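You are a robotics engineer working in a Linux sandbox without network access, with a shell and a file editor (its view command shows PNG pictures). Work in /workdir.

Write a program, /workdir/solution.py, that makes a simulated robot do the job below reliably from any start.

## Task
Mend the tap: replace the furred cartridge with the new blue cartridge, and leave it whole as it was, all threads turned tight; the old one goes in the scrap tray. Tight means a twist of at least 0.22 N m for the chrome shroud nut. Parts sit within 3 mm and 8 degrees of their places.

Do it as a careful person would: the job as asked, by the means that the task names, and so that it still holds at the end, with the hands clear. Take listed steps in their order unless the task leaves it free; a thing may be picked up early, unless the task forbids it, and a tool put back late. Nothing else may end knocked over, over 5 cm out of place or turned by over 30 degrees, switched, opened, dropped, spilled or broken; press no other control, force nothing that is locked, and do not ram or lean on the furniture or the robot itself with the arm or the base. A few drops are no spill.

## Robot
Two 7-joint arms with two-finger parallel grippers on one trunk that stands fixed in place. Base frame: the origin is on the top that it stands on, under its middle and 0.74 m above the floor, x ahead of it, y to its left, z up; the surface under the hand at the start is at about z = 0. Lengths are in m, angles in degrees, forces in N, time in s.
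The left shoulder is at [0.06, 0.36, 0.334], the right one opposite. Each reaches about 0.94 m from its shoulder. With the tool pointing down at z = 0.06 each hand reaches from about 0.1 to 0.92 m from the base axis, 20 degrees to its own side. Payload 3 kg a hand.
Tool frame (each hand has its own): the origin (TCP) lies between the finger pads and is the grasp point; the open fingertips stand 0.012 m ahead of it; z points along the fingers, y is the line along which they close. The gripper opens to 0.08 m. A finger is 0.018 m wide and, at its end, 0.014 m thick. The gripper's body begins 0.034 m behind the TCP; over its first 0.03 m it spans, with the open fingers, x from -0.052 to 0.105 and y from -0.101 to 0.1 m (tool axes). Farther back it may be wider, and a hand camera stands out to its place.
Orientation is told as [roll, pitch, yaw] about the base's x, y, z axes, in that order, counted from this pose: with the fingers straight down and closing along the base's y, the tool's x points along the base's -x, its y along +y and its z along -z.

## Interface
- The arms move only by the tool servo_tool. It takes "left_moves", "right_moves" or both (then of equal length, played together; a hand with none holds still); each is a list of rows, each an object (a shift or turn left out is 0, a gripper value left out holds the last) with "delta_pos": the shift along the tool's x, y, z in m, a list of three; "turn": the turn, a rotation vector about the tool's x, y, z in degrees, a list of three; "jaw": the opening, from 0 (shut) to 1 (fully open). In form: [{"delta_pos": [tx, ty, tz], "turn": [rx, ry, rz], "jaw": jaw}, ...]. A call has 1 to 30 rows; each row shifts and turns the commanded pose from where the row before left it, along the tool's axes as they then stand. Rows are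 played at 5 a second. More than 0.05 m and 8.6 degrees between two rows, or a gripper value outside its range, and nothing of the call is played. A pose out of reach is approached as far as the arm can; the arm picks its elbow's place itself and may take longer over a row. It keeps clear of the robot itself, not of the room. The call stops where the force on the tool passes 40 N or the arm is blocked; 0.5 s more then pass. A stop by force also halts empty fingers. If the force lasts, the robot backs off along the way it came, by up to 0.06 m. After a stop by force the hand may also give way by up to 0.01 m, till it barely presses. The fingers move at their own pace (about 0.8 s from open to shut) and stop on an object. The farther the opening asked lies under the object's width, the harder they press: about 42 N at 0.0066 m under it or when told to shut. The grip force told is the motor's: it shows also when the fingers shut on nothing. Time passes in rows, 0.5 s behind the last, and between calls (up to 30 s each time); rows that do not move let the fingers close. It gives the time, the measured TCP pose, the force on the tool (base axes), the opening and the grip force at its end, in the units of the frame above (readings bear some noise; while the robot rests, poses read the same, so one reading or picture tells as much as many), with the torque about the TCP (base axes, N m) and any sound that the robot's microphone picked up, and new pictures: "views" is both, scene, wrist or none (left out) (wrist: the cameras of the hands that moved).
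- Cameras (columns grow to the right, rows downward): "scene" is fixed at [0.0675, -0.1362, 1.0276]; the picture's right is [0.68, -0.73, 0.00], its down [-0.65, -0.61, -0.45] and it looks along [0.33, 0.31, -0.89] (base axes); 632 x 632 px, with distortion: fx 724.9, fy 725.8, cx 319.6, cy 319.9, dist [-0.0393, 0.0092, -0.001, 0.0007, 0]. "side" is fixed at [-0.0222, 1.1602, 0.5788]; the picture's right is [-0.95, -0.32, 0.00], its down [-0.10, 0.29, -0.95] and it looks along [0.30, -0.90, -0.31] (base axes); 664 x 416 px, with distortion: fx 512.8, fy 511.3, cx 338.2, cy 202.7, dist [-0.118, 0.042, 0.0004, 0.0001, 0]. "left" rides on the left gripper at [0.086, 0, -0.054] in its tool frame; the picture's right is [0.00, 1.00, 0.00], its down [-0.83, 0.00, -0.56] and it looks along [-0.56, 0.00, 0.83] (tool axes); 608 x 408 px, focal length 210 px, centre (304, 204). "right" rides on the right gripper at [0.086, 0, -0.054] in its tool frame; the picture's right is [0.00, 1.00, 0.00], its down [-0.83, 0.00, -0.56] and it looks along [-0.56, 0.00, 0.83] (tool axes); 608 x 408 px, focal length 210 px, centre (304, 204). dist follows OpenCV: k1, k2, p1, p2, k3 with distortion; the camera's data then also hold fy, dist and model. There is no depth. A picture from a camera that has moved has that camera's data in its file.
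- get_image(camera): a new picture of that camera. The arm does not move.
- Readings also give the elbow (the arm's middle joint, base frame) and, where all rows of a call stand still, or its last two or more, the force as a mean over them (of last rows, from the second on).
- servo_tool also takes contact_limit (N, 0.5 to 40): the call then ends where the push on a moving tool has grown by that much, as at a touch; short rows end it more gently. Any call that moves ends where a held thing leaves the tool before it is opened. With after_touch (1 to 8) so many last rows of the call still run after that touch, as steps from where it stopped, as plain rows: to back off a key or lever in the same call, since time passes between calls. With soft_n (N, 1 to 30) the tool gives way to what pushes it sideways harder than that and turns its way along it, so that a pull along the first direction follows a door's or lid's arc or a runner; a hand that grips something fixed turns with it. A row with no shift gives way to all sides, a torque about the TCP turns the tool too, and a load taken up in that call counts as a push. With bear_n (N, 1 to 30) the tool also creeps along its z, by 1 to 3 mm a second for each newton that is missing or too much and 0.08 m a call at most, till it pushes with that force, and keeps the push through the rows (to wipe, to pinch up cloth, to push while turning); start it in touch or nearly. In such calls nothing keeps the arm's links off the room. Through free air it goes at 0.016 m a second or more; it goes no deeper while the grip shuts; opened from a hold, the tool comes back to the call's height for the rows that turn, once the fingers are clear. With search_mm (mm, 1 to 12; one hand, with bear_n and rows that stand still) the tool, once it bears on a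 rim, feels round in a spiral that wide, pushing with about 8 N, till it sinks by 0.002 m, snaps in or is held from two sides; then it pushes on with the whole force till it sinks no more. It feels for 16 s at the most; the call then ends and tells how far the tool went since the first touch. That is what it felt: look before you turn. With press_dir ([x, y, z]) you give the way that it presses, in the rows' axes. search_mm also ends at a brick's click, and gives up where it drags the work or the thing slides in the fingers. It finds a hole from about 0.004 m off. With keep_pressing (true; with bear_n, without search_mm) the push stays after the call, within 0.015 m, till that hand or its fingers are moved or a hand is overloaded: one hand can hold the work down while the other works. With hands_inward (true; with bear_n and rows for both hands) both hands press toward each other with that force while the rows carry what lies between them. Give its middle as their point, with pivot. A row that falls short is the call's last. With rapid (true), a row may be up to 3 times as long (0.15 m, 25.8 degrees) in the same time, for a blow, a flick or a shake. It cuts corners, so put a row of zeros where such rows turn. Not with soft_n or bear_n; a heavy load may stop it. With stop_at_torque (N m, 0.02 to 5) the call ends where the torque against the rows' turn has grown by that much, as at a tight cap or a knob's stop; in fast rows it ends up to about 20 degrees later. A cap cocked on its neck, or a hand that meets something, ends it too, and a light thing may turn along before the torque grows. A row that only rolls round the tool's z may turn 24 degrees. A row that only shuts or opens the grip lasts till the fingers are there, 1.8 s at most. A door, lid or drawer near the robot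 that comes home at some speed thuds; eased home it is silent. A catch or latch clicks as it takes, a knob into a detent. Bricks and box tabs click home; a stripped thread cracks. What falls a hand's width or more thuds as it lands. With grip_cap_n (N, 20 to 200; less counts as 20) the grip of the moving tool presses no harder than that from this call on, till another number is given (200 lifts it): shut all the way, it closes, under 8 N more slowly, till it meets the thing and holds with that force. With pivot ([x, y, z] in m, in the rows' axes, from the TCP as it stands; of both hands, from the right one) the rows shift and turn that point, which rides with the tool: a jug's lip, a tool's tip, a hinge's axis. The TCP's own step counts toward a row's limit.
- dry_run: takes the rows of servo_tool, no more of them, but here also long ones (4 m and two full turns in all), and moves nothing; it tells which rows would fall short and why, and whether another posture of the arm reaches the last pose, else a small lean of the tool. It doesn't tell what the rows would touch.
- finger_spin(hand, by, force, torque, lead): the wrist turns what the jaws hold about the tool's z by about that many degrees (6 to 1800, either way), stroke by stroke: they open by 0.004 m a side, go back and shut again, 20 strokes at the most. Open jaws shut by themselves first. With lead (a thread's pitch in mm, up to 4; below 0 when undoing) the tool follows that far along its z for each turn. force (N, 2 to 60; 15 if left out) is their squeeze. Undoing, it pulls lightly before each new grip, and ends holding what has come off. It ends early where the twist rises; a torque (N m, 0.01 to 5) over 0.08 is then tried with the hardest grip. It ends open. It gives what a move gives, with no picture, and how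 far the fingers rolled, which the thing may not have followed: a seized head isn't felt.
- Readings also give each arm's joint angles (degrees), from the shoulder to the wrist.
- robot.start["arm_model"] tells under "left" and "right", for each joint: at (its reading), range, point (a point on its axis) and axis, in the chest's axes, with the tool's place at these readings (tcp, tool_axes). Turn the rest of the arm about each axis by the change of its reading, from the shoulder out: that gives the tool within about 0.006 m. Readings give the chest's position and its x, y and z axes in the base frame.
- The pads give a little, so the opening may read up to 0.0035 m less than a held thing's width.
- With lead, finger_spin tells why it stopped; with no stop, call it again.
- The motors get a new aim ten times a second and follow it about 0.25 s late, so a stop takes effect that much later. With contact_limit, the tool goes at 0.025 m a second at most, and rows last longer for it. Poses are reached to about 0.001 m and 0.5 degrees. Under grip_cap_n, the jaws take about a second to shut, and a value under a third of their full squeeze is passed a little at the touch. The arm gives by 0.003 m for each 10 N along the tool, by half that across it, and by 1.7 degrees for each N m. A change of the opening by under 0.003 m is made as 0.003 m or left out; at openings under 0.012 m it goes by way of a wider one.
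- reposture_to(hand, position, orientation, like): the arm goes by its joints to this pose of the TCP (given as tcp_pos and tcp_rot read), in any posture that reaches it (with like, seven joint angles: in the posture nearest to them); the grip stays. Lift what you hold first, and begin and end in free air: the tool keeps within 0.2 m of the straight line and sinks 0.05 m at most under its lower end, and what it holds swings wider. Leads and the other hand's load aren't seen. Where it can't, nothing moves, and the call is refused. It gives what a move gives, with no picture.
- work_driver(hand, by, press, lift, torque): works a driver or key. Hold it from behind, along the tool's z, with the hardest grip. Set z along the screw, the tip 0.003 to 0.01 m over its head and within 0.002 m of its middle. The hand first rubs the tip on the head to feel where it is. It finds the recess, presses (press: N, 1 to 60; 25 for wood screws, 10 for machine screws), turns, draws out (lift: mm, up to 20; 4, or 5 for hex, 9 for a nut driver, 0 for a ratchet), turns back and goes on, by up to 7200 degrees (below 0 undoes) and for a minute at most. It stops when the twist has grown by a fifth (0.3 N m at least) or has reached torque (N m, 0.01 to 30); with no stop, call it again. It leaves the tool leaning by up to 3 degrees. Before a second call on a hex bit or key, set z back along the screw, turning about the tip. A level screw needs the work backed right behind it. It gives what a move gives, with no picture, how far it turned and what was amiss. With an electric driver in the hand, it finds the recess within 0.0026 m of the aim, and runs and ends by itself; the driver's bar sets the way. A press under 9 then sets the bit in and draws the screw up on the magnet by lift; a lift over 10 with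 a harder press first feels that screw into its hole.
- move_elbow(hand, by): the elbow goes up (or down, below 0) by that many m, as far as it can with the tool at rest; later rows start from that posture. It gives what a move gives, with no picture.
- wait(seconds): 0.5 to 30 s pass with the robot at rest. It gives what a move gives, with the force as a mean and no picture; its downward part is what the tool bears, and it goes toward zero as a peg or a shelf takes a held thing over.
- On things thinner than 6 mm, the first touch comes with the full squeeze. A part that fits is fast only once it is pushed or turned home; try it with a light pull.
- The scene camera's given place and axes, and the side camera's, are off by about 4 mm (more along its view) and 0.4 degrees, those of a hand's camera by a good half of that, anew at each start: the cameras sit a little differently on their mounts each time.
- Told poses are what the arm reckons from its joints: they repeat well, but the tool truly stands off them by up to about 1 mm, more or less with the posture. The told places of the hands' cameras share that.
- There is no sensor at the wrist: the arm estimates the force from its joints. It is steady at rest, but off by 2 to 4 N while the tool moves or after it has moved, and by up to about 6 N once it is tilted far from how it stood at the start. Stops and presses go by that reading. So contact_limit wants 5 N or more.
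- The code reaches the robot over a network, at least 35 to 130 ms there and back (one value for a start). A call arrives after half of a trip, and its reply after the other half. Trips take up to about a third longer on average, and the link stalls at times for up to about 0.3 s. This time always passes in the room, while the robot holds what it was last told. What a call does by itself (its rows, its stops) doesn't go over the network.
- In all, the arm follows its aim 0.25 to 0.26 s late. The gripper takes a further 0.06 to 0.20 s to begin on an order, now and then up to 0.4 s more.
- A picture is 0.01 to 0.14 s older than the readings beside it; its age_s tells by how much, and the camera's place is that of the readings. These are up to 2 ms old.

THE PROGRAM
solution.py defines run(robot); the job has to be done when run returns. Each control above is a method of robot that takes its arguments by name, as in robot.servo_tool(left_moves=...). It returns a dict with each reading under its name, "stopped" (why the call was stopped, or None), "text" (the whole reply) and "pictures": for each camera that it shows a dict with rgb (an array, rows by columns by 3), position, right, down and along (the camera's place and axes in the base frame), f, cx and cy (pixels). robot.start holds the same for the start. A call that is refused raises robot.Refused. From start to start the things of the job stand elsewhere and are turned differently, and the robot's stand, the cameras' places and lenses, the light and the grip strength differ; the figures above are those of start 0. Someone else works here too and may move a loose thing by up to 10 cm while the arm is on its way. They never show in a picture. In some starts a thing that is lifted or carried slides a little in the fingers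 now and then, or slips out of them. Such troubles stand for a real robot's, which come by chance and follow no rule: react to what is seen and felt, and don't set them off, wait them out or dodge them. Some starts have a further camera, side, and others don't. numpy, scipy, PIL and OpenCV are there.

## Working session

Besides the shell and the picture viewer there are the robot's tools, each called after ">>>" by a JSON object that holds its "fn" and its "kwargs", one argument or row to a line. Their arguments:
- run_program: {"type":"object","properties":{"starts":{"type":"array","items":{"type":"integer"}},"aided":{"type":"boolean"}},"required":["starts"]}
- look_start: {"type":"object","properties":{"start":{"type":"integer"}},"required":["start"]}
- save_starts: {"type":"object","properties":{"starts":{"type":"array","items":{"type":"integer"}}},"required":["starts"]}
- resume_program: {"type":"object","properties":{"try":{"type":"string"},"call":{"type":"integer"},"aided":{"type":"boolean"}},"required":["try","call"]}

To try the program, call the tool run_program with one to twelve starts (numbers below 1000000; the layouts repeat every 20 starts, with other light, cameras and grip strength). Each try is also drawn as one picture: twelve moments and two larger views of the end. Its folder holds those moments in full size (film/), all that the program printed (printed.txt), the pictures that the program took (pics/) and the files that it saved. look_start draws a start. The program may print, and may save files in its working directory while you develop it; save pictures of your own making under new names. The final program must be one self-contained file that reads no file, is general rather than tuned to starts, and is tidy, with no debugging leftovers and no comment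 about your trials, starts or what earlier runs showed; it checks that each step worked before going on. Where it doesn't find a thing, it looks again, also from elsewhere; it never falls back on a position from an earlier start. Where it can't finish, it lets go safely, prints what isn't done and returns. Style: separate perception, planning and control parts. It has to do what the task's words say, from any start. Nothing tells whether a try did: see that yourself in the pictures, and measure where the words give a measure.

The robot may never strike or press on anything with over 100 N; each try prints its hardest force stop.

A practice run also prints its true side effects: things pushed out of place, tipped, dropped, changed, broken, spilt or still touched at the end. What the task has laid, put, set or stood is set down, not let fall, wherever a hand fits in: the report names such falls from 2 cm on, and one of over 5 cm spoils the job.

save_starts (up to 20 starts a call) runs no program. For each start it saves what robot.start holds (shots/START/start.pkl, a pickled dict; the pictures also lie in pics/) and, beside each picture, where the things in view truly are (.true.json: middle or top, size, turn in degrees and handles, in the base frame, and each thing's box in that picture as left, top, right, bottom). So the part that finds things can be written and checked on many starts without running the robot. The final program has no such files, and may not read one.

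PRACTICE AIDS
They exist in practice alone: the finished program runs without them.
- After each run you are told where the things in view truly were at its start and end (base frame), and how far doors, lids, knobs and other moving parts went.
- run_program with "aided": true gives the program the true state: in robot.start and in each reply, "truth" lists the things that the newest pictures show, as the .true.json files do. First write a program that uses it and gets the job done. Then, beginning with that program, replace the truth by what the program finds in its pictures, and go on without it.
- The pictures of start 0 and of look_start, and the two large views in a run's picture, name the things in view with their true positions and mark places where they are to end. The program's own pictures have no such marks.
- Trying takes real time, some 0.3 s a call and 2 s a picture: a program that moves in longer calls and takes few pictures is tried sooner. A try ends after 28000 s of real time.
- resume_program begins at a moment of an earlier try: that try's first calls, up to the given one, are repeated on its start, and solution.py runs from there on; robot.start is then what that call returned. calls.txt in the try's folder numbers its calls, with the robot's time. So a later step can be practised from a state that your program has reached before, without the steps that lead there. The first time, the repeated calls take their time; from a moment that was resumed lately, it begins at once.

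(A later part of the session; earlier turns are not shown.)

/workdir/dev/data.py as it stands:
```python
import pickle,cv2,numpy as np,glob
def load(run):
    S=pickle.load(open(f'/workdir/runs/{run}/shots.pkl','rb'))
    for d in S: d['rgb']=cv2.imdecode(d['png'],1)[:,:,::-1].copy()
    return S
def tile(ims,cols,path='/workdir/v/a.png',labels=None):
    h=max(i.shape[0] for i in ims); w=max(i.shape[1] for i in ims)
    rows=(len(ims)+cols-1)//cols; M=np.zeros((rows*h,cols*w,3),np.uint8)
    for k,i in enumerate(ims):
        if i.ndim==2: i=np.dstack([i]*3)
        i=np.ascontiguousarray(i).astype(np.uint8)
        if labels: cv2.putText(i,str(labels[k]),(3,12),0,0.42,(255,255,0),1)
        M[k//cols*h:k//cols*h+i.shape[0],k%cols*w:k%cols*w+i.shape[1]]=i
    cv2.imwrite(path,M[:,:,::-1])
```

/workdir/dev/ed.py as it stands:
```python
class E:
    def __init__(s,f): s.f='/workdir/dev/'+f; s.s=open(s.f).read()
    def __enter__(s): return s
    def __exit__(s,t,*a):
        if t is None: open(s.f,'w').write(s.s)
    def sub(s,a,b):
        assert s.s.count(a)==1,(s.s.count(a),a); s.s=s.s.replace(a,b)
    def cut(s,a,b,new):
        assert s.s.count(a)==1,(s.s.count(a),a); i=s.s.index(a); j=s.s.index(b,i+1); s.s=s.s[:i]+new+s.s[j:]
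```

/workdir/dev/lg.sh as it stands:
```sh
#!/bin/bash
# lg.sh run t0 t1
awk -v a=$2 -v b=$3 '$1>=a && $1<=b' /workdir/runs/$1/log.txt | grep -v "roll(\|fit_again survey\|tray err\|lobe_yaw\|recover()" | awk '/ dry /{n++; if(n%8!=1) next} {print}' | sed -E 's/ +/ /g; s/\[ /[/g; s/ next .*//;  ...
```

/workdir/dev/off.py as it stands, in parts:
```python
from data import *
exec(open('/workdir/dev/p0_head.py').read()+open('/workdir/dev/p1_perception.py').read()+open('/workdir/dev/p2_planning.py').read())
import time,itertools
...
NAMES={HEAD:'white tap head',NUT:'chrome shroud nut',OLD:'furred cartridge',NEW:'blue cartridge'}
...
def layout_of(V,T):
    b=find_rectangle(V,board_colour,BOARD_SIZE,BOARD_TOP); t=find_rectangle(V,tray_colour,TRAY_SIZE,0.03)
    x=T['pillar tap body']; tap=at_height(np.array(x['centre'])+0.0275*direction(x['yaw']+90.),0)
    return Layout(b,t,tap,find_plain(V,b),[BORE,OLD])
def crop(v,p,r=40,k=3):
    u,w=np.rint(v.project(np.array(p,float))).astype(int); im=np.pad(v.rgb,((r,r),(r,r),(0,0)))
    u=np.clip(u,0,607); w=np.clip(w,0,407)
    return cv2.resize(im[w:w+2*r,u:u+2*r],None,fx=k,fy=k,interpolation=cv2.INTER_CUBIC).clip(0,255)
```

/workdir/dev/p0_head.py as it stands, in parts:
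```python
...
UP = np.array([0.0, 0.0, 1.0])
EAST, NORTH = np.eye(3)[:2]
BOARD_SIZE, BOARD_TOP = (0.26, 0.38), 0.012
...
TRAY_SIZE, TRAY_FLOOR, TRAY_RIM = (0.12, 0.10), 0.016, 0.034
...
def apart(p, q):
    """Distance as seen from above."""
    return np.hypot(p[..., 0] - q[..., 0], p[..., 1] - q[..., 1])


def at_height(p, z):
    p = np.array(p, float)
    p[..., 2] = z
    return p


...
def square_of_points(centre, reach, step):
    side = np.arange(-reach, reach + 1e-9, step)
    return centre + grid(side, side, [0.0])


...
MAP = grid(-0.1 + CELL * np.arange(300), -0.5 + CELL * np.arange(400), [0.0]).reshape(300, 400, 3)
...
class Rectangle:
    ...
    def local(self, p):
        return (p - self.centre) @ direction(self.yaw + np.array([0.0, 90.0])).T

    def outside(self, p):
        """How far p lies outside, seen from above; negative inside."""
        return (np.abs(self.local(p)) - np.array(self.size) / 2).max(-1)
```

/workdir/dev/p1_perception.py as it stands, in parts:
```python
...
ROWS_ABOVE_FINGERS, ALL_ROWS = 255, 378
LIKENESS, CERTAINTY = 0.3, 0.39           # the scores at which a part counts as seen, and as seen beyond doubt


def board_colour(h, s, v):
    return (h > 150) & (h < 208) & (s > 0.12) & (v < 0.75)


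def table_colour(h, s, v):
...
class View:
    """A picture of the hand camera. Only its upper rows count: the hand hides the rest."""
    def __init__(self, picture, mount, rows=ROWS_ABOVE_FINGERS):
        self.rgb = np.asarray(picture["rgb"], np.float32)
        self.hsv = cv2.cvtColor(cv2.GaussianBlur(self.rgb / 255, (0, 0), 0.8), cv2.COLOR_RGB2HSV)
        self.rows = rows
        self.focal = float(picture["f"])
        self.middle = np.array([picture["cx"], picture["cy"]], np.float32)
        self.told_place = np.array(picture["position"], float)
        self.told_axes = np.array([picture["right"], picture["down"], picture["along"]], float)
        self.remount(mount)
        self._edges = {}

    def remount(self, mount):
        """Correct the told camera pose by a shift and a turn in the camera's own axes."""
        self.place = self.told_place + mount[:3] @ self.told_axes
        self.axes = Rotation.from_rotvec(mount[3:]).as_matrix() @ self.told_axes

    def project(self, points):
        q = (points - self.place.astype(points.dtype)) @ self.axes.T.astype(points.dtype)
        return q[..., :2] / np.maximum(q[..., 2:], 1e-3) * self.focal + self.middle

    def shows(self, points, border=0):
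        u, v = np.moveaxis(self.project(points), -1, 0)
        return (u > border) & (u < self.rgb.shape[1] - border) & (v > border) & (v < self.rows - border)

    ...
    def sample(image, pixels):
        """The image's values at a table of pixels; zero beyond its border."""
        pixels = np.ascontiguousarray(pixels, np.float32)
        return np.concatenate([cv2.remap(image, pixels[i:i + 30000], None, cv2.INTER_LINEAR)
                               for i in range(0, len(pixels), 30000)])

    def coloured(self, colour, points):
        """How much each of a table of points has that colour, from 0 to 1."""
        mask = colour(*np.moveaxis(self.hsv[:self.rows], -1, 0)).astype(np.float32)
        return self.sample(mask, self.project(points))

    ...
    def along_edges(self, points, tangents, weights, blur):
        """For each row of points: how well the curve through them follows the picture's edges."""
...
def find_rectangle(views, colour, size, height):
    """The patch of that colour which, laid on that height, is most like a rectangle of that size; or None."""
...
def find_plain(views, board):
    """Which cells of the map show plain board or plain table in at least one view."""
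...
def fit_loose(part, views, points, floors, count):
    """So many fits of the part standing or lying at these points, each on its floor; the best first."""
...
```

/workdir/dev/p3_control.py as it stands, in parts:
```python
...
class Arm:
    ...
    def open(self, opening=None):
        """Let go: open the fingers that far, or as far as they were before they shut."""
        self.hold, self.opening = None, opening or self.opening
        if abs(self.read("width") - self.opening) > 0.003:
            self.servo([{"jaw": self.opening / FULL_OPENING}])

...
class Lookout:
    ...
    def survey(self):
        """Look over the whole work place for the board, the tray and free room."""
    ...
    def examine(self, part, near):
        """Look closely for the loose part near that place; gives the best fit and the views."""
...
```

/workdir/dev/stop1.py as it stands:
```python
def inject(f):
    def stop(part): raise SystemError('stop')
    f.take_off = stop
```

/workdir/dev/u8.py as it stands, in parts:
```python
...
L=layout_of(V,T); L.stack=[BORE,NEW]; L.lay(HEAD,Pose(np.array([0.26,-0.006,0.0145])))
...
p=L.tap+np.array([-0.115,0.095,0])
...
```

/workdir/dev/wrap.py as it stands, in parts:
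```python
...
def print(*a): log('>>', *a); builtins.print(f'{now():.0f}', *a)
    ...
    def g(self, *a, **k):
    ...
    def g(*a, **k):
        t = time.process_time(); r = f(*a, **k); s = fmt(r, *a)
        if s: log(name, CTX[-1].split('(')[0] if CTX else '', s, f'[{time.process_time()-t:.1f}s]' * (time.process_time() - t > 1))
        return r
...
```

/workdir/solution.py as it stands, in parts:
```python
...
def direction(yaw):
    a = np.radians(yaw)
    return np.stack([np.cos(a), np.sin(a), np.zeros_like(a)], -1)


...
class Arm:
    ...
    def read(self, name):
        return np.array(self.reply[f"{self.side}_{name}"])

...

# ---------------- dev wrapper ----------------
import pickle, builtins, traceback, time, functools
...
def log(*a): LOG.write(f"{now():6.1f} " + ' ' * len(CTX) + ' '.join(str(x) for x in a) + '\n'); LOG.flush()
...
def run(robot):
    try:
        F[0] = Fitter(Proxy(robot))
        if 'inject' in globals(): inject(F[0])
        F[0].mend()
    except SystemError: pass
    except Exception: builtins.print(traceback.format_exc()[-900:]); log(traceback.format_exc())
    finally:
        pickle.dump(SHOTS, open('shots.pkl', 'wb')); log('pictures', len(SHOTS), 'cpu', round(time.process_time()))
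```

View /workdir/v/a.png

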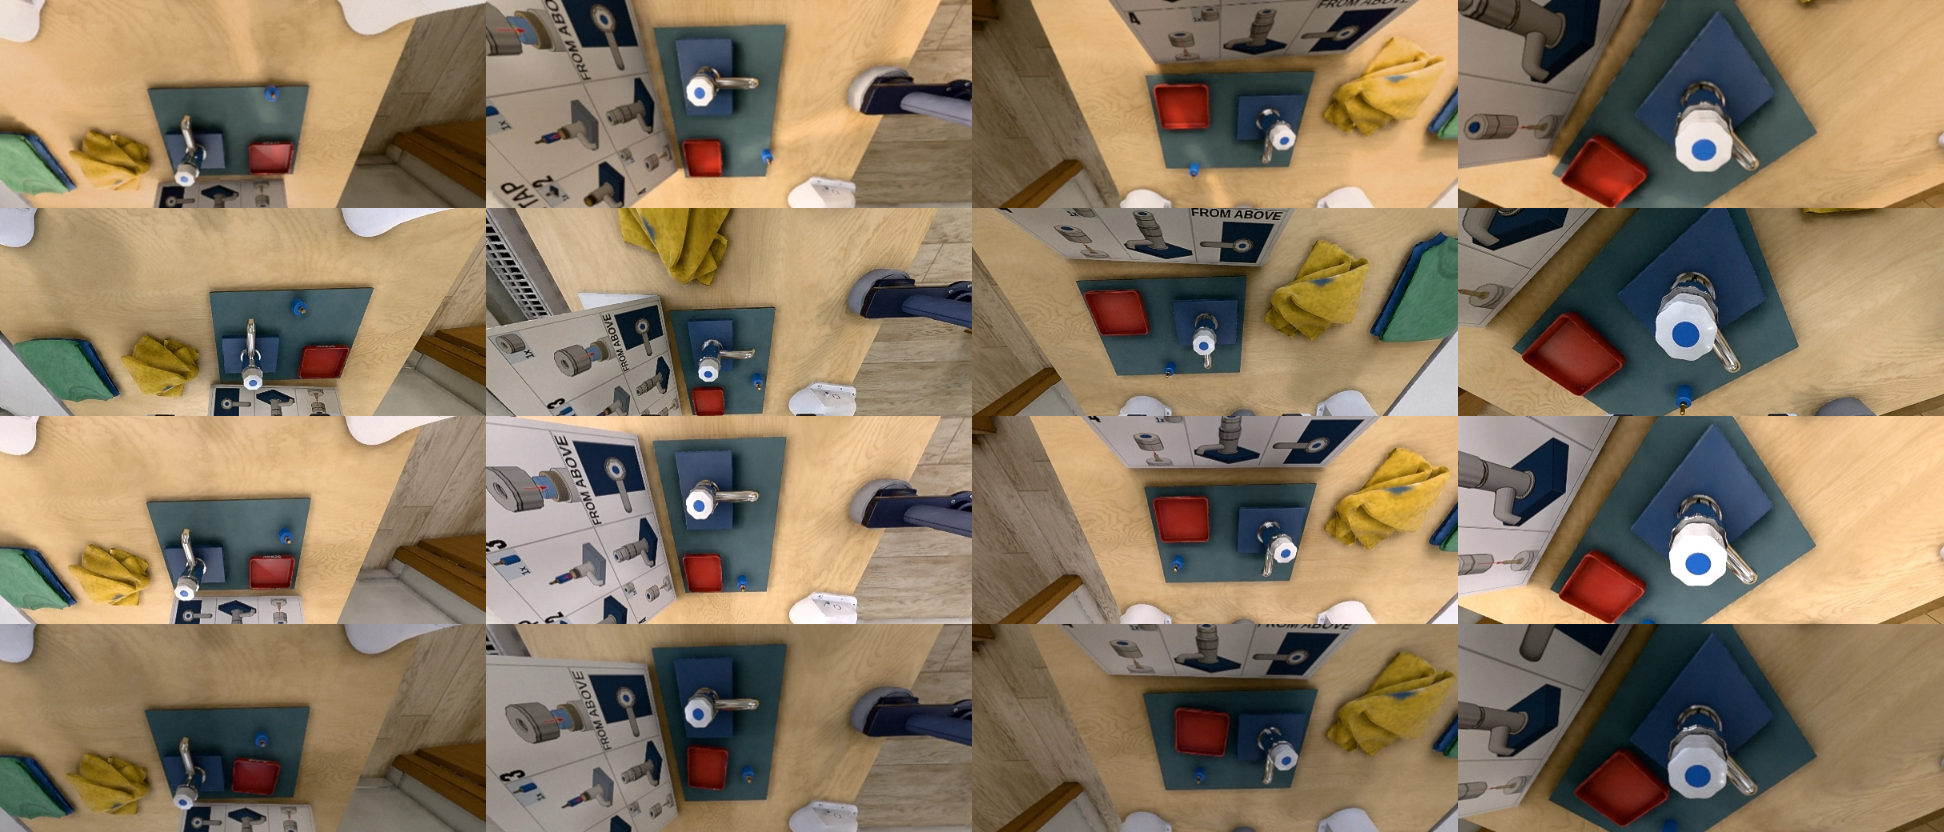

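```bash
cd /workdir/dev; cp p1_perception.py /tmp/p1_before_balance.py; cat u15.py; cat > /tmp/e.py <<'E'
from ed import *
with E('p1_perception.py') as e:
    e.sub('''LIKENESS, CERTAINTY = 0.3, 0.39           # the scores at which a part counts as seen, and as seen beyond doubt
''','''LIKENESS, CERTAINTY = 0.3, 0.39           # the scores at which a part counts as seen, and as seen beyond doubt
WOOD = np.array([200.0, 171.0, 127.0])    # the table's colour in plain light


def to_hsv(rgb):
    return np.moveaxis(cv2.cvtColor(rgb / 255, cv2.COLOR_RGB2HSV), -1, 0)
''')
    e.sub('''        self.rgb = np.asarray(picture["rgb"], np.float32)
        self.hsv = cv2.cvtColor(cv2.GaussianBlur(self.rgb / 255, (0, 0), 0.8), cv2.COLOR_RGB2HSV)
''','''        self.rgb = np.array(picture["rgb"], np.float32)
''')
    e.sub('''        self.remount(mount)
        self._edges = {}
''','''        self.remount(mount)
        self.rgb *= self.balance()
        self.hsv = to_hsv(cv2.GaussianBlur(self.rgb[:rows], (0, 0), 0.8))
        self._edges = {}
''')
    e.sub('''    def project(self, points):''','''    def balance(self):
        """The gains that take out the picture's colour cast and dimness, as judged by the table's wood."""
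        pixels = self.sample(self.rgb[:ROWS_ABOVE_FINGERS], self.project(MAP[60:200:2, 60:300:2]))
        h, s, v = to_hsv(pixels)
        wood = pixels[(h > 20) & (h < 55) & (s > 0.22) & (s < 0.58) & (v > 0.25) & (v < 0.99)]
        if len(wood) < 300:
            return 1.0
        green = wood[:, 1:2]
        return WOOD / np.median(wood / green, 0) / min(np.median(green), WOOD[1])

    def project(self, points):''')
    e.sub('''        mask = colour(*np.moveaxis(self.hsv[:self.rows], -1, 0)).astype(np.float32)
        return self.sample(mask, self.project(points))''','''        return self.sample(colour(*self.hsv).astype(np.float32), self.project(points))''')
E
./py /tmp/e.py; cat > /tmp/b.py <<'E'
from off import *
D=pickle.load(open('first_views.pkl','rb'))
for s,(r,_) in D.items():
    S=load(r); G=[]
    for d in S:
        v=View(d,S[-1]['mount']); g=v.rgb.sum((0,1))/d['rgb'].sum((0,1)); G.append([g[0]/g[1],g[1],g[2]/g[1]])
    G=np.array(G); none=(np.abs(G-1).max(1)<1e-3)
    print(s,len(G),'none',none.sum(),'min',G[~none].min(0),'med',np.median(G[~none],0),'max',G[~none].max(0))
E
./py /tmp/b.py
```

```text
import re,glob,collections,numpy as np,sys
T=collections.defaultdict(list); F=collections.defaultdict(list)
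for f in sorted(glob.glob('/workdir/runs/0[2-9]*/log.txt')):
    if f.split('/')[-2][:3]<sys.argv[1]: continue
    for l in open(f):
        m=re.search(r'(fit_\w+) (\w*) +(head|shroud nut|furred cartridge|blue cartridge) at .* lean (\d+) score (\S+) err \[(.*?)\] tilt (\d+)',l)
        if m and m[2] in('examine','sight_tap','fell_on_tap','take_loose','set_down'):
            e=np.array([float(x) for x in m[6].split()]); ok=np.abs(e).max()<5 and abs(int(m[4])-int(m[7]))<25
            (T if ok else F)[(m[1][4:],m[2],m[3][:4],int(m[4])//45*45 if m[2]=='examine' else '')].append(float(m[5]))
for k in sorted(set(T)|set(F),key=str):
    t=sorted(T[k]); print(*k,'true',len(t),t[:3],t and np.median(t),'false',sorted(F[k])[::-1][:4])
11 87 none 0 min [0.95 1.07 1.05] med [0.97 1.21 1.06] max [0.98 1.62 1.11]
23 56 none 0 min [0.93 1.   1.05] med [0.94 1.   1.07] max [0.95 1.33 1.13]
25 56 none 0 min [0.99 1.   1.  ] med [1.01 1.   1.02] max [1.02 1.12 1.1 ]
29 77 none 0 min [1.   1.   1.01] med [1.   1.04 1.03] max [1.01 1.23 1.07]
32 66 none 0 min [0.99 1.   0.98] med [1.01 1.06 1.01] max [1.02 1.43 1.05]
33 61 none 0 min [1.02 1.   0.96] med [1.05 1.04 0.98] max [1.05 1.42 1.02]
34 64 none 2 min [0.97 1.   0.99] med [0.99 1.13 1.01] max [1.   1.61 1.07]
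38 76 none 0 min [1.02 1.04 0.91] med [1.04 1.16 0.92] max [1.05 1.36 0.96]
39 60 none 3 min [0.96 1.   0.99] med [0.99 1.11 1.01] max [1.  2.  1.1]
40 85 none 0 min [0.96 1.   0.95] med [0.99 1.08 0.97] max [1.   1.21 1.02]
41 56 none 0 min [0.95 1.   0.99] med [0.96 1.   1.01] max [0.97 1.06 1.04]
42 56 none 0 min [1.03 1.   0.97] med [1.05 1.   0.98] max [1.05 1.27 1.03]
44 56 none 0 min [1.   1.   0.98] med [1.02 1.04 1.  ] max [1.03 1.31 1.05]
46 64 none 0 min [0.96 1.28 1.  ] med [0.97 1.45 1.03] max [0.98 1.62 1.09]
47 56 none 1 min [0.97 1.   0.97] med [0.99 1.02 0.99] max [1.   1.22 1.04]
48 62 none 3 min [0.98 1.   1.05] med [0.99 1.1  1.07] max [1.   1.26 1.1 ]
49 24 none 0 min [0.94 1.   1.1 ] med [0.95 1.   1.1 ] max [0.95 1.24 1.14]
50 72 none 5 min [0.97 1.   0.98] med [0.98 1.04 1.01] max [1.   1.35 1.05]
55 56 none 0 min [1.   1.   0.98] med [1.02 1.01 1.01] max [1.05 1.3  1.05]
56 100 none 2 min [0.97 1.   0.95] med [1.   1.   1.01] max [1.02 1.1  1.06]
57 56 none 0 min [0.99 1.   1.  ] med [1.01 1.   1.03] max [1.02 1.41 1.09]
```

```bash
cd /workdir/dev; nproc; cat > /tmp/e.py <<'E'
from ed import *
with E('p1_perception.py') as e:
    e.sub('self.project(MAP[60:200:2, 60:300:2]))','self.project(MAP[50:210:2, 30:340:2]))')
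    e.sub('min(np.median(green), WOOD[1])','np.clip(np.median(green), WOOD[1] / 1.5, WOOD[1])')
E
./py /tmp/e.py; cat > u20.py <<'E'
# board / tray / plain under old and new colour handling, with extra casts
from off import *
import sys,multiprocessing as mp
D=pickle.load(open('first_views.pkl','rb'))
bal=View.balance
def job(s):
    cv2.setNumThreads(1)
    S=load(D[s][0]); out=[]
    G=[list(g) for tag,g in itertools.groupby(S,key=lambda d:d['tag']) if tag.endswith('survey()')]
    for cast in ([1,1,1],[1.06,1,0.92],[0.95,1,1.1],[.7,.7,.7],[1.3,1.3,1.3],[1.04,.96,1.04],[.96,1.04,.96]):
      for mode in (0,1):
        View.balance=bal if mode else (lambda self:1.0)
        okb=okt=n=0; pl=[]
        for g in G[:3]:
            g=g[:3]; T={}
            for d in g: T.update(d['truth'])
            V=[View(dict(d,rgb=np.clip(d['rgb']*np.array(cast),0,255)),S[-1]['mount']) for d in g]
            b=find_rectangle(V,board_colour,BOARD_SIZE,BOARD_TOP); t=find_rectangle(V,tray_colour,TRAY_SIZE,0.03)
            n+=1; okb+=b is not None and apart(b.centre,np.array(T['tap parts board']['centre']))<0.006; okt+=t is not None and apart(t.centre,np.array(T['scrap tray']['centre']))<0.006
            if b is not None:
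                P=find_plain(V,b); e=b.outside(MAP); pl.append([P[e<0].mean(),P[(e>0)&(e<0.12)&(b.local(MAP)[...,0]<-0.13)].mean()])
        out.append([n,okb,okt,*(np.min(pl,0) if pl else [0,0])])
    return out
with mp.Pool(4) as p: R=np.array(p.map(job,list(D)))
for k in range(R.shape[1]): print(k//2,'new' if k%2 else 'old',R[:,k,:3].sum(0),'plain board',np.sort(R[:,k,3])[[0,2,10]],'table',np.sort(R[:,k,4])[[0,2,10]])
E
time ./py u20.py
```

```text
2multiprocessing.pool.RemoteTraceback: 
"""
Traceback (most recent call last):
  File "/workdir/dev/u20.py", line 19, in job
    n+=1; okb+=b is not None and apart(b.centre,np.array(T['tap parts board']['centre']))<0.006; okt+=t is not None and apart(t.centre,np.array(T['scrap tray']['centre']))<0.006
                                                                                                                                                ~^^^^^^^^^^^^^^
KeyError: 'scrap tray'
"""

The above exception was the direct cause of the following exception:

Traceback (most recent call last):
  File "/workdir/dev/u20.py", line 24, in <module>
    with mp.Pool(4) as p: R=np.array(p.map(job,list(D)))
                                     ~~~~~^^^^^^^^^^^^^
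KeyError: 'scrap tray'

real	0m33.617s
user	1m2.968s
sys	0m1.049s
```

```bash
cd /workdir/dev; sed -i "s/T\['scrap tray'\]\['centre'\]/T.get('scrap tray',dict(centre=t.centre))['centre']/; s/T\['tap parts board'\]\['centre'\]/T.get('tap parts board',dict(centre=b.centre))['centre']/; s/Pool(4)/Pool(2)/" u20.py; time ./py u20.py
```

```text
0 old [61. 60. 59.] plain board [0.   0.69 0.71] table [0.   0.87 0.97]
0 new [61. 61. 59.] plain board [0.68 0.7  0.71] table [0.86 0.95 0.97]
1 old [61. 53. 58.] plain board [0.   0.   0.75] table [0.   0.   0.98]
1 new [61. 61. 59.] plain board [0.68 0.7  0.71] table [0.86 0.95 0.97]
2 old [61. 61. 59.] plain board [0.67 0.68 0.69] table [0.85 0.93 0.96]
2 new [61. 61. 59.] plain board [0.68 0.69 0.71] table [0.86 0.95 0.97]
3 old [61. 60. 60.] plain board [0.   0.69 0.71] table [0.   0.86 0.96]
3 new [61. 61. 59.] plain board [0.68 0.7  0.71] table [0.86 0.94 0.97]
4 old [61. 60. 59.] plain board [0.   0.69 0.71] table [0.   0.87 0.97]
4 new [61. 61. 59.] plain board [0.66 0.69 0.7 ] table [0.85 0.95 0.97]
5 old [61. 48. 57.] plain board [0.   0.   0.68] table [0.   0.   0.96]
5 new [61. 61. 59.] plain board [0.68 0.7  0.71] table [0.86 0.95 0.97]
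6 old [61. 58. 60.] plain board [0.   0.76 0.86] table [0.   0.87 0.97]
6 new [61. 61. 59.] plain board [0.68 0.7  0.71] table [0.86 0.95 0.97]
real	0m38.140s
user	1m5.648s
sys	0m0.953s
```

```bash
cd /workdir/dev; cat > u21.py <<'E'
from off import *
import sys,multiprocessing as mp,collections
D=pickle.load(open('first_views.pkl','rb'))
bal=View.balance
def job(s):
    cv2.setNumThreads(1)
    S=load(D[s][0]); out=[]
    for tag,g in itertools.groupby(S,key=lambda d:d['tag']):
        g=list(g); last=tag.split('/')[-1]; T={}
        for d in g: T.update(d['truth'])
        if last=='survey()':
            V=[View(d,S[-1]['mount']) for d in g[:3]]; t=find_rectangle(V,tray_colour,TRAY_SIZE,0.03)
            if t is None or ('scrap tray' in T and apart(t.centre,np.array(T['scrap tray']['centre']))>0.006): print('tray',s,g[0]['t'],len(g),t,[d['truth'].get('scrap tray',{}).get('centre') for d in g])
        if last.startswith('examine(') and len(g)==2:
            part=[p for p in NAMES if p.name in last][0]
            if NAMES[part] not in T: continue
            c=np.array(T[NAMES[part]]['centre'])
            if not all(View(d,S[-1]['mount']).shows(c) for d in g): continue
            row=[]
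            for mode in (0,1):
                View.balance=bal if mode else (lambda self:1.0)
                V=[View(d,S[-1]['mount']) for d in g]
                P=square_of_points(c,0.012,0.003); fl=np.full(len(P),T[NAMES[part]]['foot_top_z'][0])
                fits={k:fit_loose(k,V,P,fl,3)[0] for k in NAMES}
                row+=[fits[part].score,max(f.score for k,f in fits.items() if k is not part),apart(fits[part].centre,c)*1000]
            out.append((part.name,T[NAMES[part]]['tilt'],s,g[0]['t'],row))
    return out
with mp.Pool(2) as p: R=sum(p.map(job,list(D)),[])
K=collections.defaultdict(list)
for n,t,s,tt,row in R: K[n,round(t/90)*90].append(row)
for k,v in sorted(K.items()):
    v=np.array(v); print(k,len(v),'old min/med',np.sort(v[:,0])[:2],np.median(v[:,0]).round(2),'gap',np.sort(v[:,0]-v[:,1])[:2],'| new',np.sort(v[:,3])[:2],np.median(v[:,3]).round(2),'gap',np.sort(v[:,3]-v[:,4])[:2],'err',np.median(v[:,2]).round(2),np.median(v[:,5]).round(2))
E
time ./py u21.py
```

```text
tray 25 240.5 3 Rectangle(centre=array([0.42, 0.17, 0.  ]), yaw=-90.0, size=(0.12, 0.1)) [[0.415, 0.175, 0.023], [0.415, 0.175, 0.023], [0.415, 0.175, 0.023]]
tray 34 9.7 3 Rectangle(centre=array([0.42, 0.31, 0.  ]), yaw=-90.0, size=(0.12, 0.1)) [None, None, [0.415, 0.325, 0.023]]
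tray 39 7.9 3 Rectangle(centre=array([0.37, 0.31, 0.  ]), yaw=-90.0, size=(0.12, 0.1)) [[0.365, 0.325, 0.023], None, [0.365, 0.325, 0.023]]
('blue cartridge', 0) 43 old min/med [0.48 0.48] 0.54 gap [0.13 0.15] | new [0.48 0.48] 0.54 gap [0.15 0.16] err 0.8 0.8
('blue cartridge', 90) 10 old min/med [0.38 0.4 ] 0.44 gap [0.09 0.12] | new [0.38 0.4 ] 0.44 gap [0.09 0.12] err 2.25 2.25
('furred cartridge', 0) 17 old min/med [0.49 0.51] 0.54 gap [0.25 0.27] | new [0.49 0.51] 0.54 gap [0.25 0.26] err 0.67 0.66
('head', 0) 25 old min/med [0.6  0.63] 0.68 gap [0.27 0.28] | new [0.6  0.63] 0.68 gap [0.27 0.27] err 0.57 0.57
('head', 90) 8 old min/med [0.36 0.36] 0.38 gap [-0.06 -0.01] | new [0.36 0.36] 0.38 gap [-0.06 -0.01] err 1.25 1.25
('shroud nut', 0) 22 old min/med [0.41 0.41] 0.47 gap [0.23 0.24] | new [0.41 0.41] 0.47 gap [0.23 0.24] err 0.79 0.79
real	1m47.647s
user	3m5.056s
sys	0m0.371s
```

```bash
cd /workdir/dev; ./lg.sh 042_start40 85 175 170 | head -50; ls ../runs/042_start40/film; cat u9.py
```

```text
 86.4 fit_on_tap sight_tap head at [385.8 -30.5 136.5] lean 0 score 0.61 err [0.8 -0.5 -0.5] tilt 0 
 86.4 take_from_tap(head,.,.)
 96.3 shut_on(head) -> . <[385.2 -30.8 138.6] y90 t0> w 42.1 F [-3.2 0.2 1.5]
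 96.3 note [385.5 -31.1 174.8] ['heard: pop']
 99.4 set_down(<[188. -32. 16.5] y30 t0>)
 99.4 note [294.9 -31.8 182.4] ['stopped in row 7 (right hand): the held thing left the tool; the commanded pose is now the measured one']
 101.5 >> Trying again: the head slipped out of the fingers.
 104.0 take_off(head)
 129.2 fit_loose locate head at [346.1 -65.2 52.5] lean 90 score 0.43 err [1.1 -1.2 -2.5] tilt 90
 140.1 fit_loose examine head at [344.9 -64.2 52.5] lean 90 score 0.45 err [-0.1 -0.2 -2.5] tilt 90
 140.1 fit_loose examine NUT at [340.7 -67.2 56.5] lean 90 score 0.32 err [-44.3 -37.2 -47.5] tilt 0
 140.1 fit_askew examine head at [345.6 -64.7 55.5] lean 92 score 0.59 err [0.6 -0.7 0.5] tilt 90 
 148.7 fit_loose examine head at [345.1 -64.3 52.5] lean 90 score 0.50 err [0.1 -0.3 -2.5] tilt 90
 148.7 fit_loose examine NUT at [351. -65.8 56.5] lean 90 score 0.29 err [-34. -35.8 -47.5] tilt 0
 148.7 fit_askew examine head at [345.9 -64.1 55.2] lean 93 score 0.62 err [0.9 -0.1 0.2] tilt 90 
 148.7 rearrange(head,.,.)
 148.7 take_off(NUT)
 172.9 fit_on_tap sight_tap NUT at [385.9 -30.4 104.5] lean 0 score 0.44 err [0.9 -0.4 0.5] tilt 0 
 172.9 take_from_tap(NUT,.,.)
00_0s.png
01_22s.png
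02_61s.png
03_86s.png
04_132s.png
05_173s.png
06_240s.png
07_299s.png
08_414s.png
09_515s.png
10_675s.png
11_719s.png
from off import *
import sys,json,collections
from multiprocessing import Pool
def synth(s):
    T={}
    for f in glob.glob(f'/workdir/shots/{s}/pics/*.true.json'):
        d=json.load(open(f)); d=d if isinstance(d,list) else d.get('things',d)
        for x in d: T[x['name']]=x
    tap=at_height(np.array(T['white tap head']['centre']),0); board=Rectangle(tap+[-0.03,0.095,0],0.0,BOARD_SIZE)
    x=T.get('scrap tray'); tray=Rectangle(at_height(np.array(x['centre']),0),x['yaw'],TRAY_SIZE) if x else Rectangle(tap+[0.03,0.205,0],90.,TRAY_SIZE)
    L=Layout(board,tray,tap,None,[BORE,OLD,NUT,HEAD])
    cloth=Rectangle(tap+[0.03,-0.265,0],0.,(0.17,0.22))
    L.plain=(tray.outside(MAP)>0)&(L.plate.outside(MAP)>0)&(L.spout.outside(MAP)>0)&(cloth.outside(MAP)>0)&(L.behind(MAP)<0.01)&(MAP[...,0]>0.05)
    L.plain&=(apart(MAP,OTHER_SHOULDER)>0.08)&(apart(MAP,OWN_SHOULDER)>0.08)
    c=np.array(T['blue cartridge']['centre']); L.lay(NEW,Pose(at_height(c,L.floor(c)+0.03)))
    for part in (HEAD,NUT):
        L.lift(part); h=Hold.of(part,Pose(np.zeros(3)),Stance(part.grip*UP,0.))
        st,_=next(plan_parking(h,0,L,mid_yaw(tap))); L.lay(part,h.settled(st))
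    L.lift(OLD); L.loose[OLD]=Pose(at_height(tray.centre,0.046))
    return L
def solve(L,part,pose):
    s=''
    for step in range(5):
        L.lay(part,pose)
        if pose.lean<10 and grasp_from_above(part,pose,L.heights(without=part),mid_yaw(pose.centre)): return s or '-'
        m=next(((g,x[0]) for g,P in plan_moves(part,pose,L,mid_yaw(pose.centre)) for x in islice(P,1)),None)
        if m is None:
            d=next(plan_rakes(part,pose,L,mid_yaw(pose.centre)),None)
            if d:
                c=d[2].centre; pose=Pose(at_height(c,L.floor(c)+part.extent(pose.axis)),pose.axis); s+=f'(D{d[0].tilt})'; continue
            return s+f'FAIL{((pose.centre-L.tap)[:2]*1000).round()}h{heading(pose.axis):.0f}g{len(list(plan_moves(part,pose,L,mid_yaw(pose.centre))))}'
        sk=abs(pose.axis@m[0].axes[:,1])
        pose=Hold.of(part,pose,m[0]).settled(m[1]); s+=f'({m[0].tilt:.0f},{m[1].tilt:.0f}{"s"*int(sk>0.1)})'
    return s+'FAILloop'
CASES={'NEW90':(NEW,90,0.035,0),'NEW0m':(NEW,0,0.1,0),'NUT0m':(NUT,0,0.1,0),'HEAD0m':(HEAD,0,0.1,0),'NUT90':(NUT,90,0.035,0),'NUT180':(NUT,180,0.035,0),'NEW90r':(NEW,90,0.05,1),'NUT90r':(NUT,90,0.06,1),'NUT0r':(NUT,0,0.06,1),'NUT180r':(NUT,180,0.06,1)}
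def job(s):
    L=synth(s); rng=np.random.default_rng(s); out={}
    for name in sys.argv[2:] or CASES:
        part,lean,r,route=CASES[name]; home=L.loose[part]; plain=L.plain.copy(); out[name]=[]
        for k in range(int(sys.argv[1])):
            while True:
                p=at_height(home.centre,0); p=p+route*rng.uniform()*(L.tap-p)+r*np.sqrt(rng.uniform())*direction(rng.uniform(0,360))
                m=part.radius+0.003
                if not -0.004<L.board.outside(p)<m and abs(L.plate.outside(p))>m and L.tray.outside(p)>m and (L.spout.outside(p)>m or route) and apart(p,L.tap)>0.03+m and on_map(L.plain,p)|(L.plate.outside(p)<0) and all(apart(p,q.centre)>m+0.03 for o,q in L.loose.items() if o is not part): break
            ax=Rotation.from_euler('yz',[lean,rng.uniform(0,360)],degrees=True).apply(UP)
            t0=time.process_time(); x=solve(L,part,Pose(at_height(p,L.floor(p)+part.extent(ax)),ax)); out[name].append((s,x,time.process_time()-t0))
            L.lay(part,home); L.plain=plain.copy()
    return out,[(p.name[:4],((q.centre-L.tap)[:2]*1000).round().tolist()) for p,q in L.loose.items() if p in (HEAD,NUT)]
if __name__=='__main__':
    R=Pool(2).map(job,range(20))
    for name in R[0][0]:
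        X=[x for r in R for x in r[0][name]]; F=[x for x in X if 'FAIL' in x[1]]
        print(name,'fail',len(F),'of',len(X),'moves',sorted(collections.Counter(x[1].count('(') for x in X if x not in F).items()),'skew',sum('s' in x[1] for x in X),'drags',collections.Counter(x[1].split('(D')[1].split(')')[0] for x in X if 'D' in x[1]),'cpu max',round(max(x[2] for x in X)),' '.join(f'{x[0]}:{x[1]}'.replace('FAIL','').replace(' ','') for x in F[:12]))
```

```bash
cd /workdir/runs; grep -H "fit_\(loose\|askew\) examine *\(head\|shroud nut\) at .*tilt \(8[0-9]\|9[0-9]\)" 0[2-4]*/log.txt | sed -E 's/ +/ /g; s/next.*//; s#/log.txt##' | awk '!s[$1 $3 $5]++' | cut -c1-170 | head -40; cd ../dev; cat > /tmp/b.py <<'E'
from off import *
S=load('042_start40')
ims=[];L=[]
for d in S:
    if 130<d['t']<150 or d['t']>690:
        v=View(d,S[-1]['mount']); p=np.array([0.345,-0.064,0.055])
        if v.shows(p): ims.append(crop(v,p,70,3)); L.append(round(d['t']))
tile(ims[:8],4,labels=L)
E
./py /tmp/b.py && echo ok
```

```text
027_start3: 291.7 fit_loose examine shroud nut at [499.7 -29.6 24.5] lean 90 score 0.45 err [-0.3 0.4 0.5] tilt 90 
027_start5: 302.8 fit_loose examine shroud nut at [198. -32. 14.5] lean 180 score 0.29 err [-300. 114. -10.5] tilt 90 
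027_start5: 302.8 fit_askew examine shroud nut at [196.2 -31.8 14.8] lean 164 score 0.35 err [-301.8 114.2 -10.2] tilt 90 
042_start40: 140.1 fit_loose examine head at [344.9 -64.2 52.5] lean 90 score 0.45 err [-0.1 -0.2 -2.5] tilt 90 
042_start40: 140.1 fit_askew examine head at [345.6 -64.7 55.5] lean 92 score 0.59 err [ 0.6 -0.7 0.5] tilt 90 
ok
```

View /workdir/v/a.png

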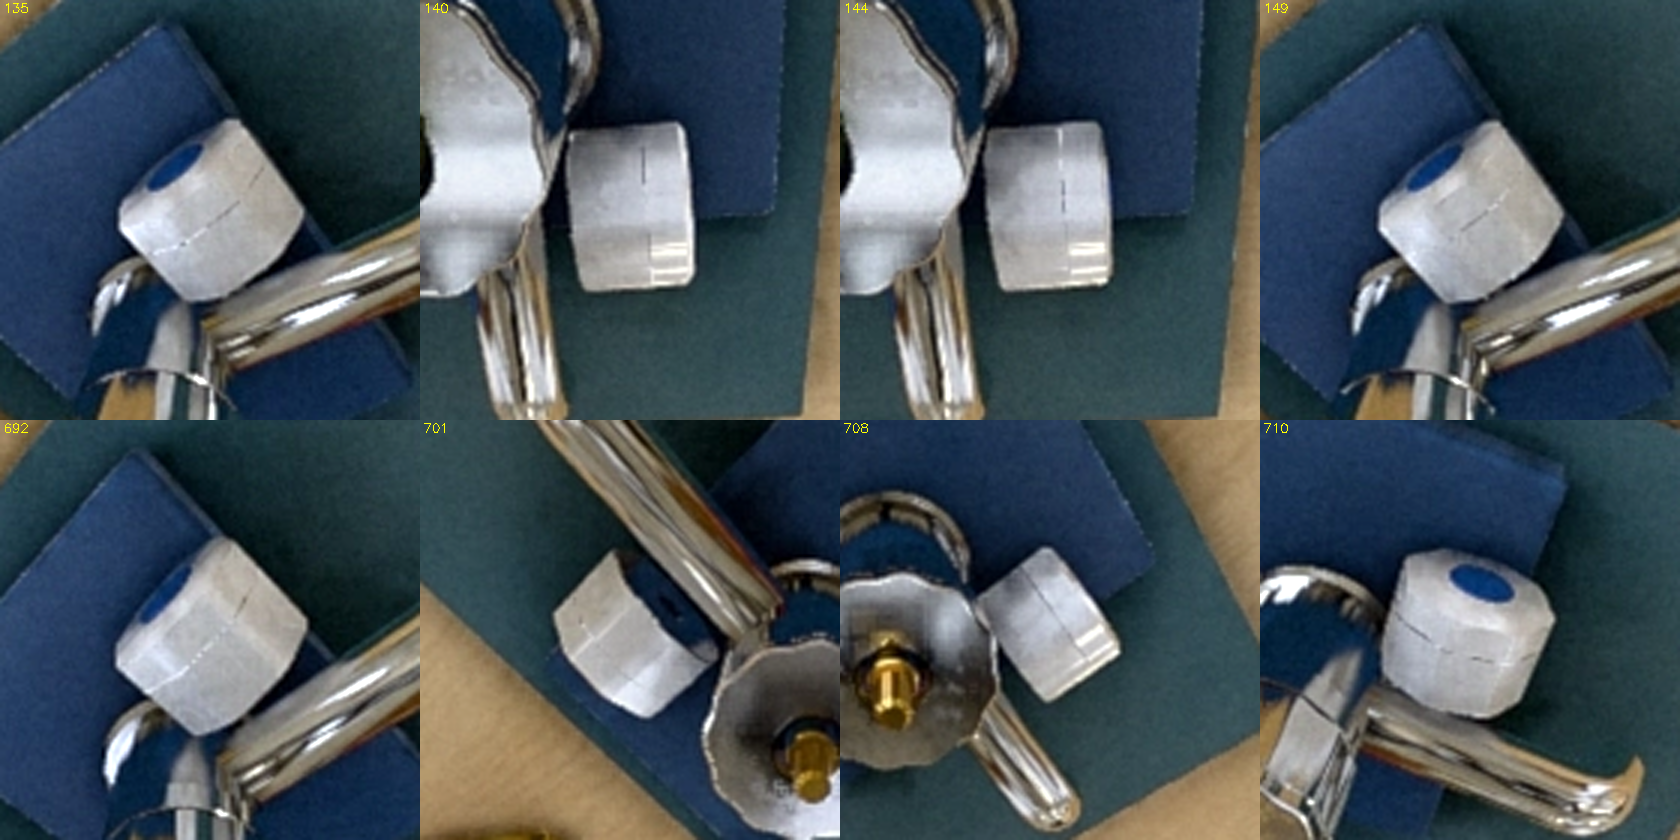

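```bash
cd /workdir/dev; cat > u22.py <<'E'
from off import *
import os,re
seen=set()
for r in sorted(os.listdir('/workdir/runs')):
    f=f'/workdir/runs/{r}/log.txt'
    if not os.path.exists(f) or 'inject' in open(f'/workdir/runs/{r}/solution.py').read().split('dev wrapper')[-1].replace("if 'inject' in globals(): inject(F[0])",''): continue
    sl=[(float(l.split()[0]),l) for l in open(f) if 'slipped out' in l]
    if not sl: continue
    try: S=pickle.load(open(f'/workdir/runs/{r}/shots.pkl','rb'))
    except Exception: continue
    for t,l in sl:
        part=[p for p in NAMES if p.name in l]
        if not part: continue
        part=part[0]; T=next((d['truth'][NAMES[part]] for d in S if d['t']>t and NAMES[part] in d['truth']),None); B=next((d['truth']['pillar tap body'] for d in S if 'pillar tap body' in d['truth']),None)
        if T is None or B is None: print(r,t,part.name,'?'); continue
        tap=np.array(B['centre'])+0.0275*direction(B['yaw']+90.)
        print(r,t,part.name,((np.array(T['centre'])-tap)[:2]*1000).round(),'z',T['centre'][2],'foot',T['foot_top_z'][0],'tilt',T['tilt'])
E
./py u22.py
```

```text
022_start0 361.4 shroud nut [-190.   99.] z 0.015 foot 0.0 tilt 0
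027_start1 441.1 shroud nut [-204.   92.] z 0.015 foot 0.0 tilt 0
027_start2 324.8 blue cartridge [-138.  109.] z 0.026 foot 0.006 tilt 90
027_start3 371.8 blue cartridge [-152.  194.] z 0.042 foot 0.012 tilt 0
039_start29 319.2 blue cartridge [-152.   74.] z 0.042 foot 0.012 tilt 0
039_start33 222.1 shroud nut [1. 0.] z 0.109 foot 0.094 tilt 0
042_start40 101.5 head [-40. -34.] z 0.055 foot 0.03 tilt 90
042_start46 302.7 blue cartridge [-97. 177.] z 0.042 foot 0.012 tilt 0
042_start56 310.6 blue cartridge [-105.   64.] z 0.026 foot 0.008 tilt 90
042_start56 386.0 blue cartridge [-218.  -17.] z 0.014 foot -0.006 tilt 90
```

```bash
cd /workdir/dev; cat > /tmp/b.py <<'E'
from off import *
for run in ('042_start41','042_start47','042_start55'):
    S=load(run); T={}
    for d in S[:7]: T.update(d['truth'])
    tap=at_height(np.array(T['white tap head']['centre']),0)
    V=[View(d,S[-1]['mount']) for d in S if 'sight_tap' in d['tag'] or 'get_bearings' in d['tag']]
    res=[]
    for h in np.arange(0.028,0.038,0.001):
      for a in (0.108,0.11,0.112):
       for b in (0.148,0.15,0.152):
        t=np.linspace(-0.45,0.45,20)[:,None]
        P=np.concatenate([t*a*EAST+s*b/2*NORTH for s in(-1,1)]+[t*b*NORTH+s*a/2*EAST for s in(-1,1)])+tap+h*UP
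        Tn=np.concatenate([np.tile(EAST,(40,1)),np.tile(NORTH,(40,1))])
        res.append((np.mean([v.along_edges(P[None].astype('f'),Tn[None].astype('f'),1.0,0.6)[0] for v in V]),h,a,b))
    print(run,np.array(sorted(res)[::-1][:4])*1000)
im=cv2.imread('/workdir/runs/042_start41/pics/000_side.png')
import json
d=json.load(open('/workdir/runs/042_start41/pics/000_side.json')); print(d)
E
./py /tmp/b.py; ls ../shots/*/pics/000_side.png | wc -l
```

```text
042_start41 [[445.58  34.   110.   148.  ]
 [443.66  32.   110.   150.  ]
 [440.72  33.   110.   148.  ]
 [439.36  31.   112.   150.  ]]
042_start47 [[429.12  33.   110.   148.  ]
 [427.1   32.   110.   148.  ]
 [424.12  34.   110.   148.  ]
 [422.09  29.   110.   150.  ]]
042_start55 [[483.54  30.   112.   150.  ]
 [476.94  31.   112.   150.  ]
 [467.74  29.   112.   150.  ]
 [464.9   28.   112.   152.  ]]
{'position': [0.0677, -0.6951, 0.4946], 'right': [0.9181, -0.3964, 0.0], 'down': [-0.1222, -0.283, -0.9513], 'along': [0.3771, 0.8734, -0.3083], 'f': 512.8, 'cx': 338.2, 'cy': 202.7, 'fy': 511.3, 'dist': [-0.118, 0.042, 0.0004, 0.0001, 0], 'model': 'radial', 'age_s': 0.1}
40
```

```bash
cd /workdir/dev; cat drop.py; cat > /tmp/b.py <<'E'
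from off import *
import json
ims=[]
for s in (0,1,2,3,4,5,6,7):
    d=json.load(open(f'/workdir/shots/{s}/pics/000_side.json')); T={x['name']:x for x in (lambda j:j if isinstance(j,list) else j.get('things'))(json.load(open(f'/workdir/shots/{s}/pics/000_side.true.json')))}
    im=cv2.imread(f'/workdir/shots/{s}/pics/000_side.png')[:,:,::-1]
    if 'pillar tap body' not in T: continue
    l,t,r,b=[int(x) for x in T['pillar tap body']['box']]; cx,cy=(l+r)//2,(t+b)//2-10
    im=np.pad(im,((80,80),(80,80),(0,0)))
    ims.append(cv2.resize(im[cy:cy+160,cx:cx+160],None,fx=3,fy=3,interpolation=cv2.INTER_CUBIC))
tile(ims,4)
E
./py /tmp/b.py && echo ok
```

```text
HAZARD, MOST = 0.03, 1
def inject(f):
    A = f.arm; rng = np.random.default_rng(int(abs(A.robot.start['right_tcp_pos'][0]) * 1e4 + np.asarray(A.robot.start['pictures']['right']['rgb']).sum() % 1000))
    count = {}; servo = A.servo
    def lossy(rows, **k):
        key = A.hold and (A.hold.part.name, CTX[0])
        if key and count.get(key, 0) < MOST and not k:
            for i, row in enumerate(rows[:27]):
                if row and rng.random() < HAZARD:
                    count[key] = count.get(key, 0) + 1
                    hold, A.hold = A.hold, None
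                    servo(rows[:i] + [dict(row, jaw=min(1, (2 * hold.part.radius + 0.01) / 0.08))] + rows[i + 1:i + 2])
                    log('DROP', key, show(A.stance)); servo([{}] * 3)
                    A.resync(); raise Mishap(f'INJECTED drop of the {hold.part.name}')
        return servo(rows, **k)
    A.servo = lossy
ok
```

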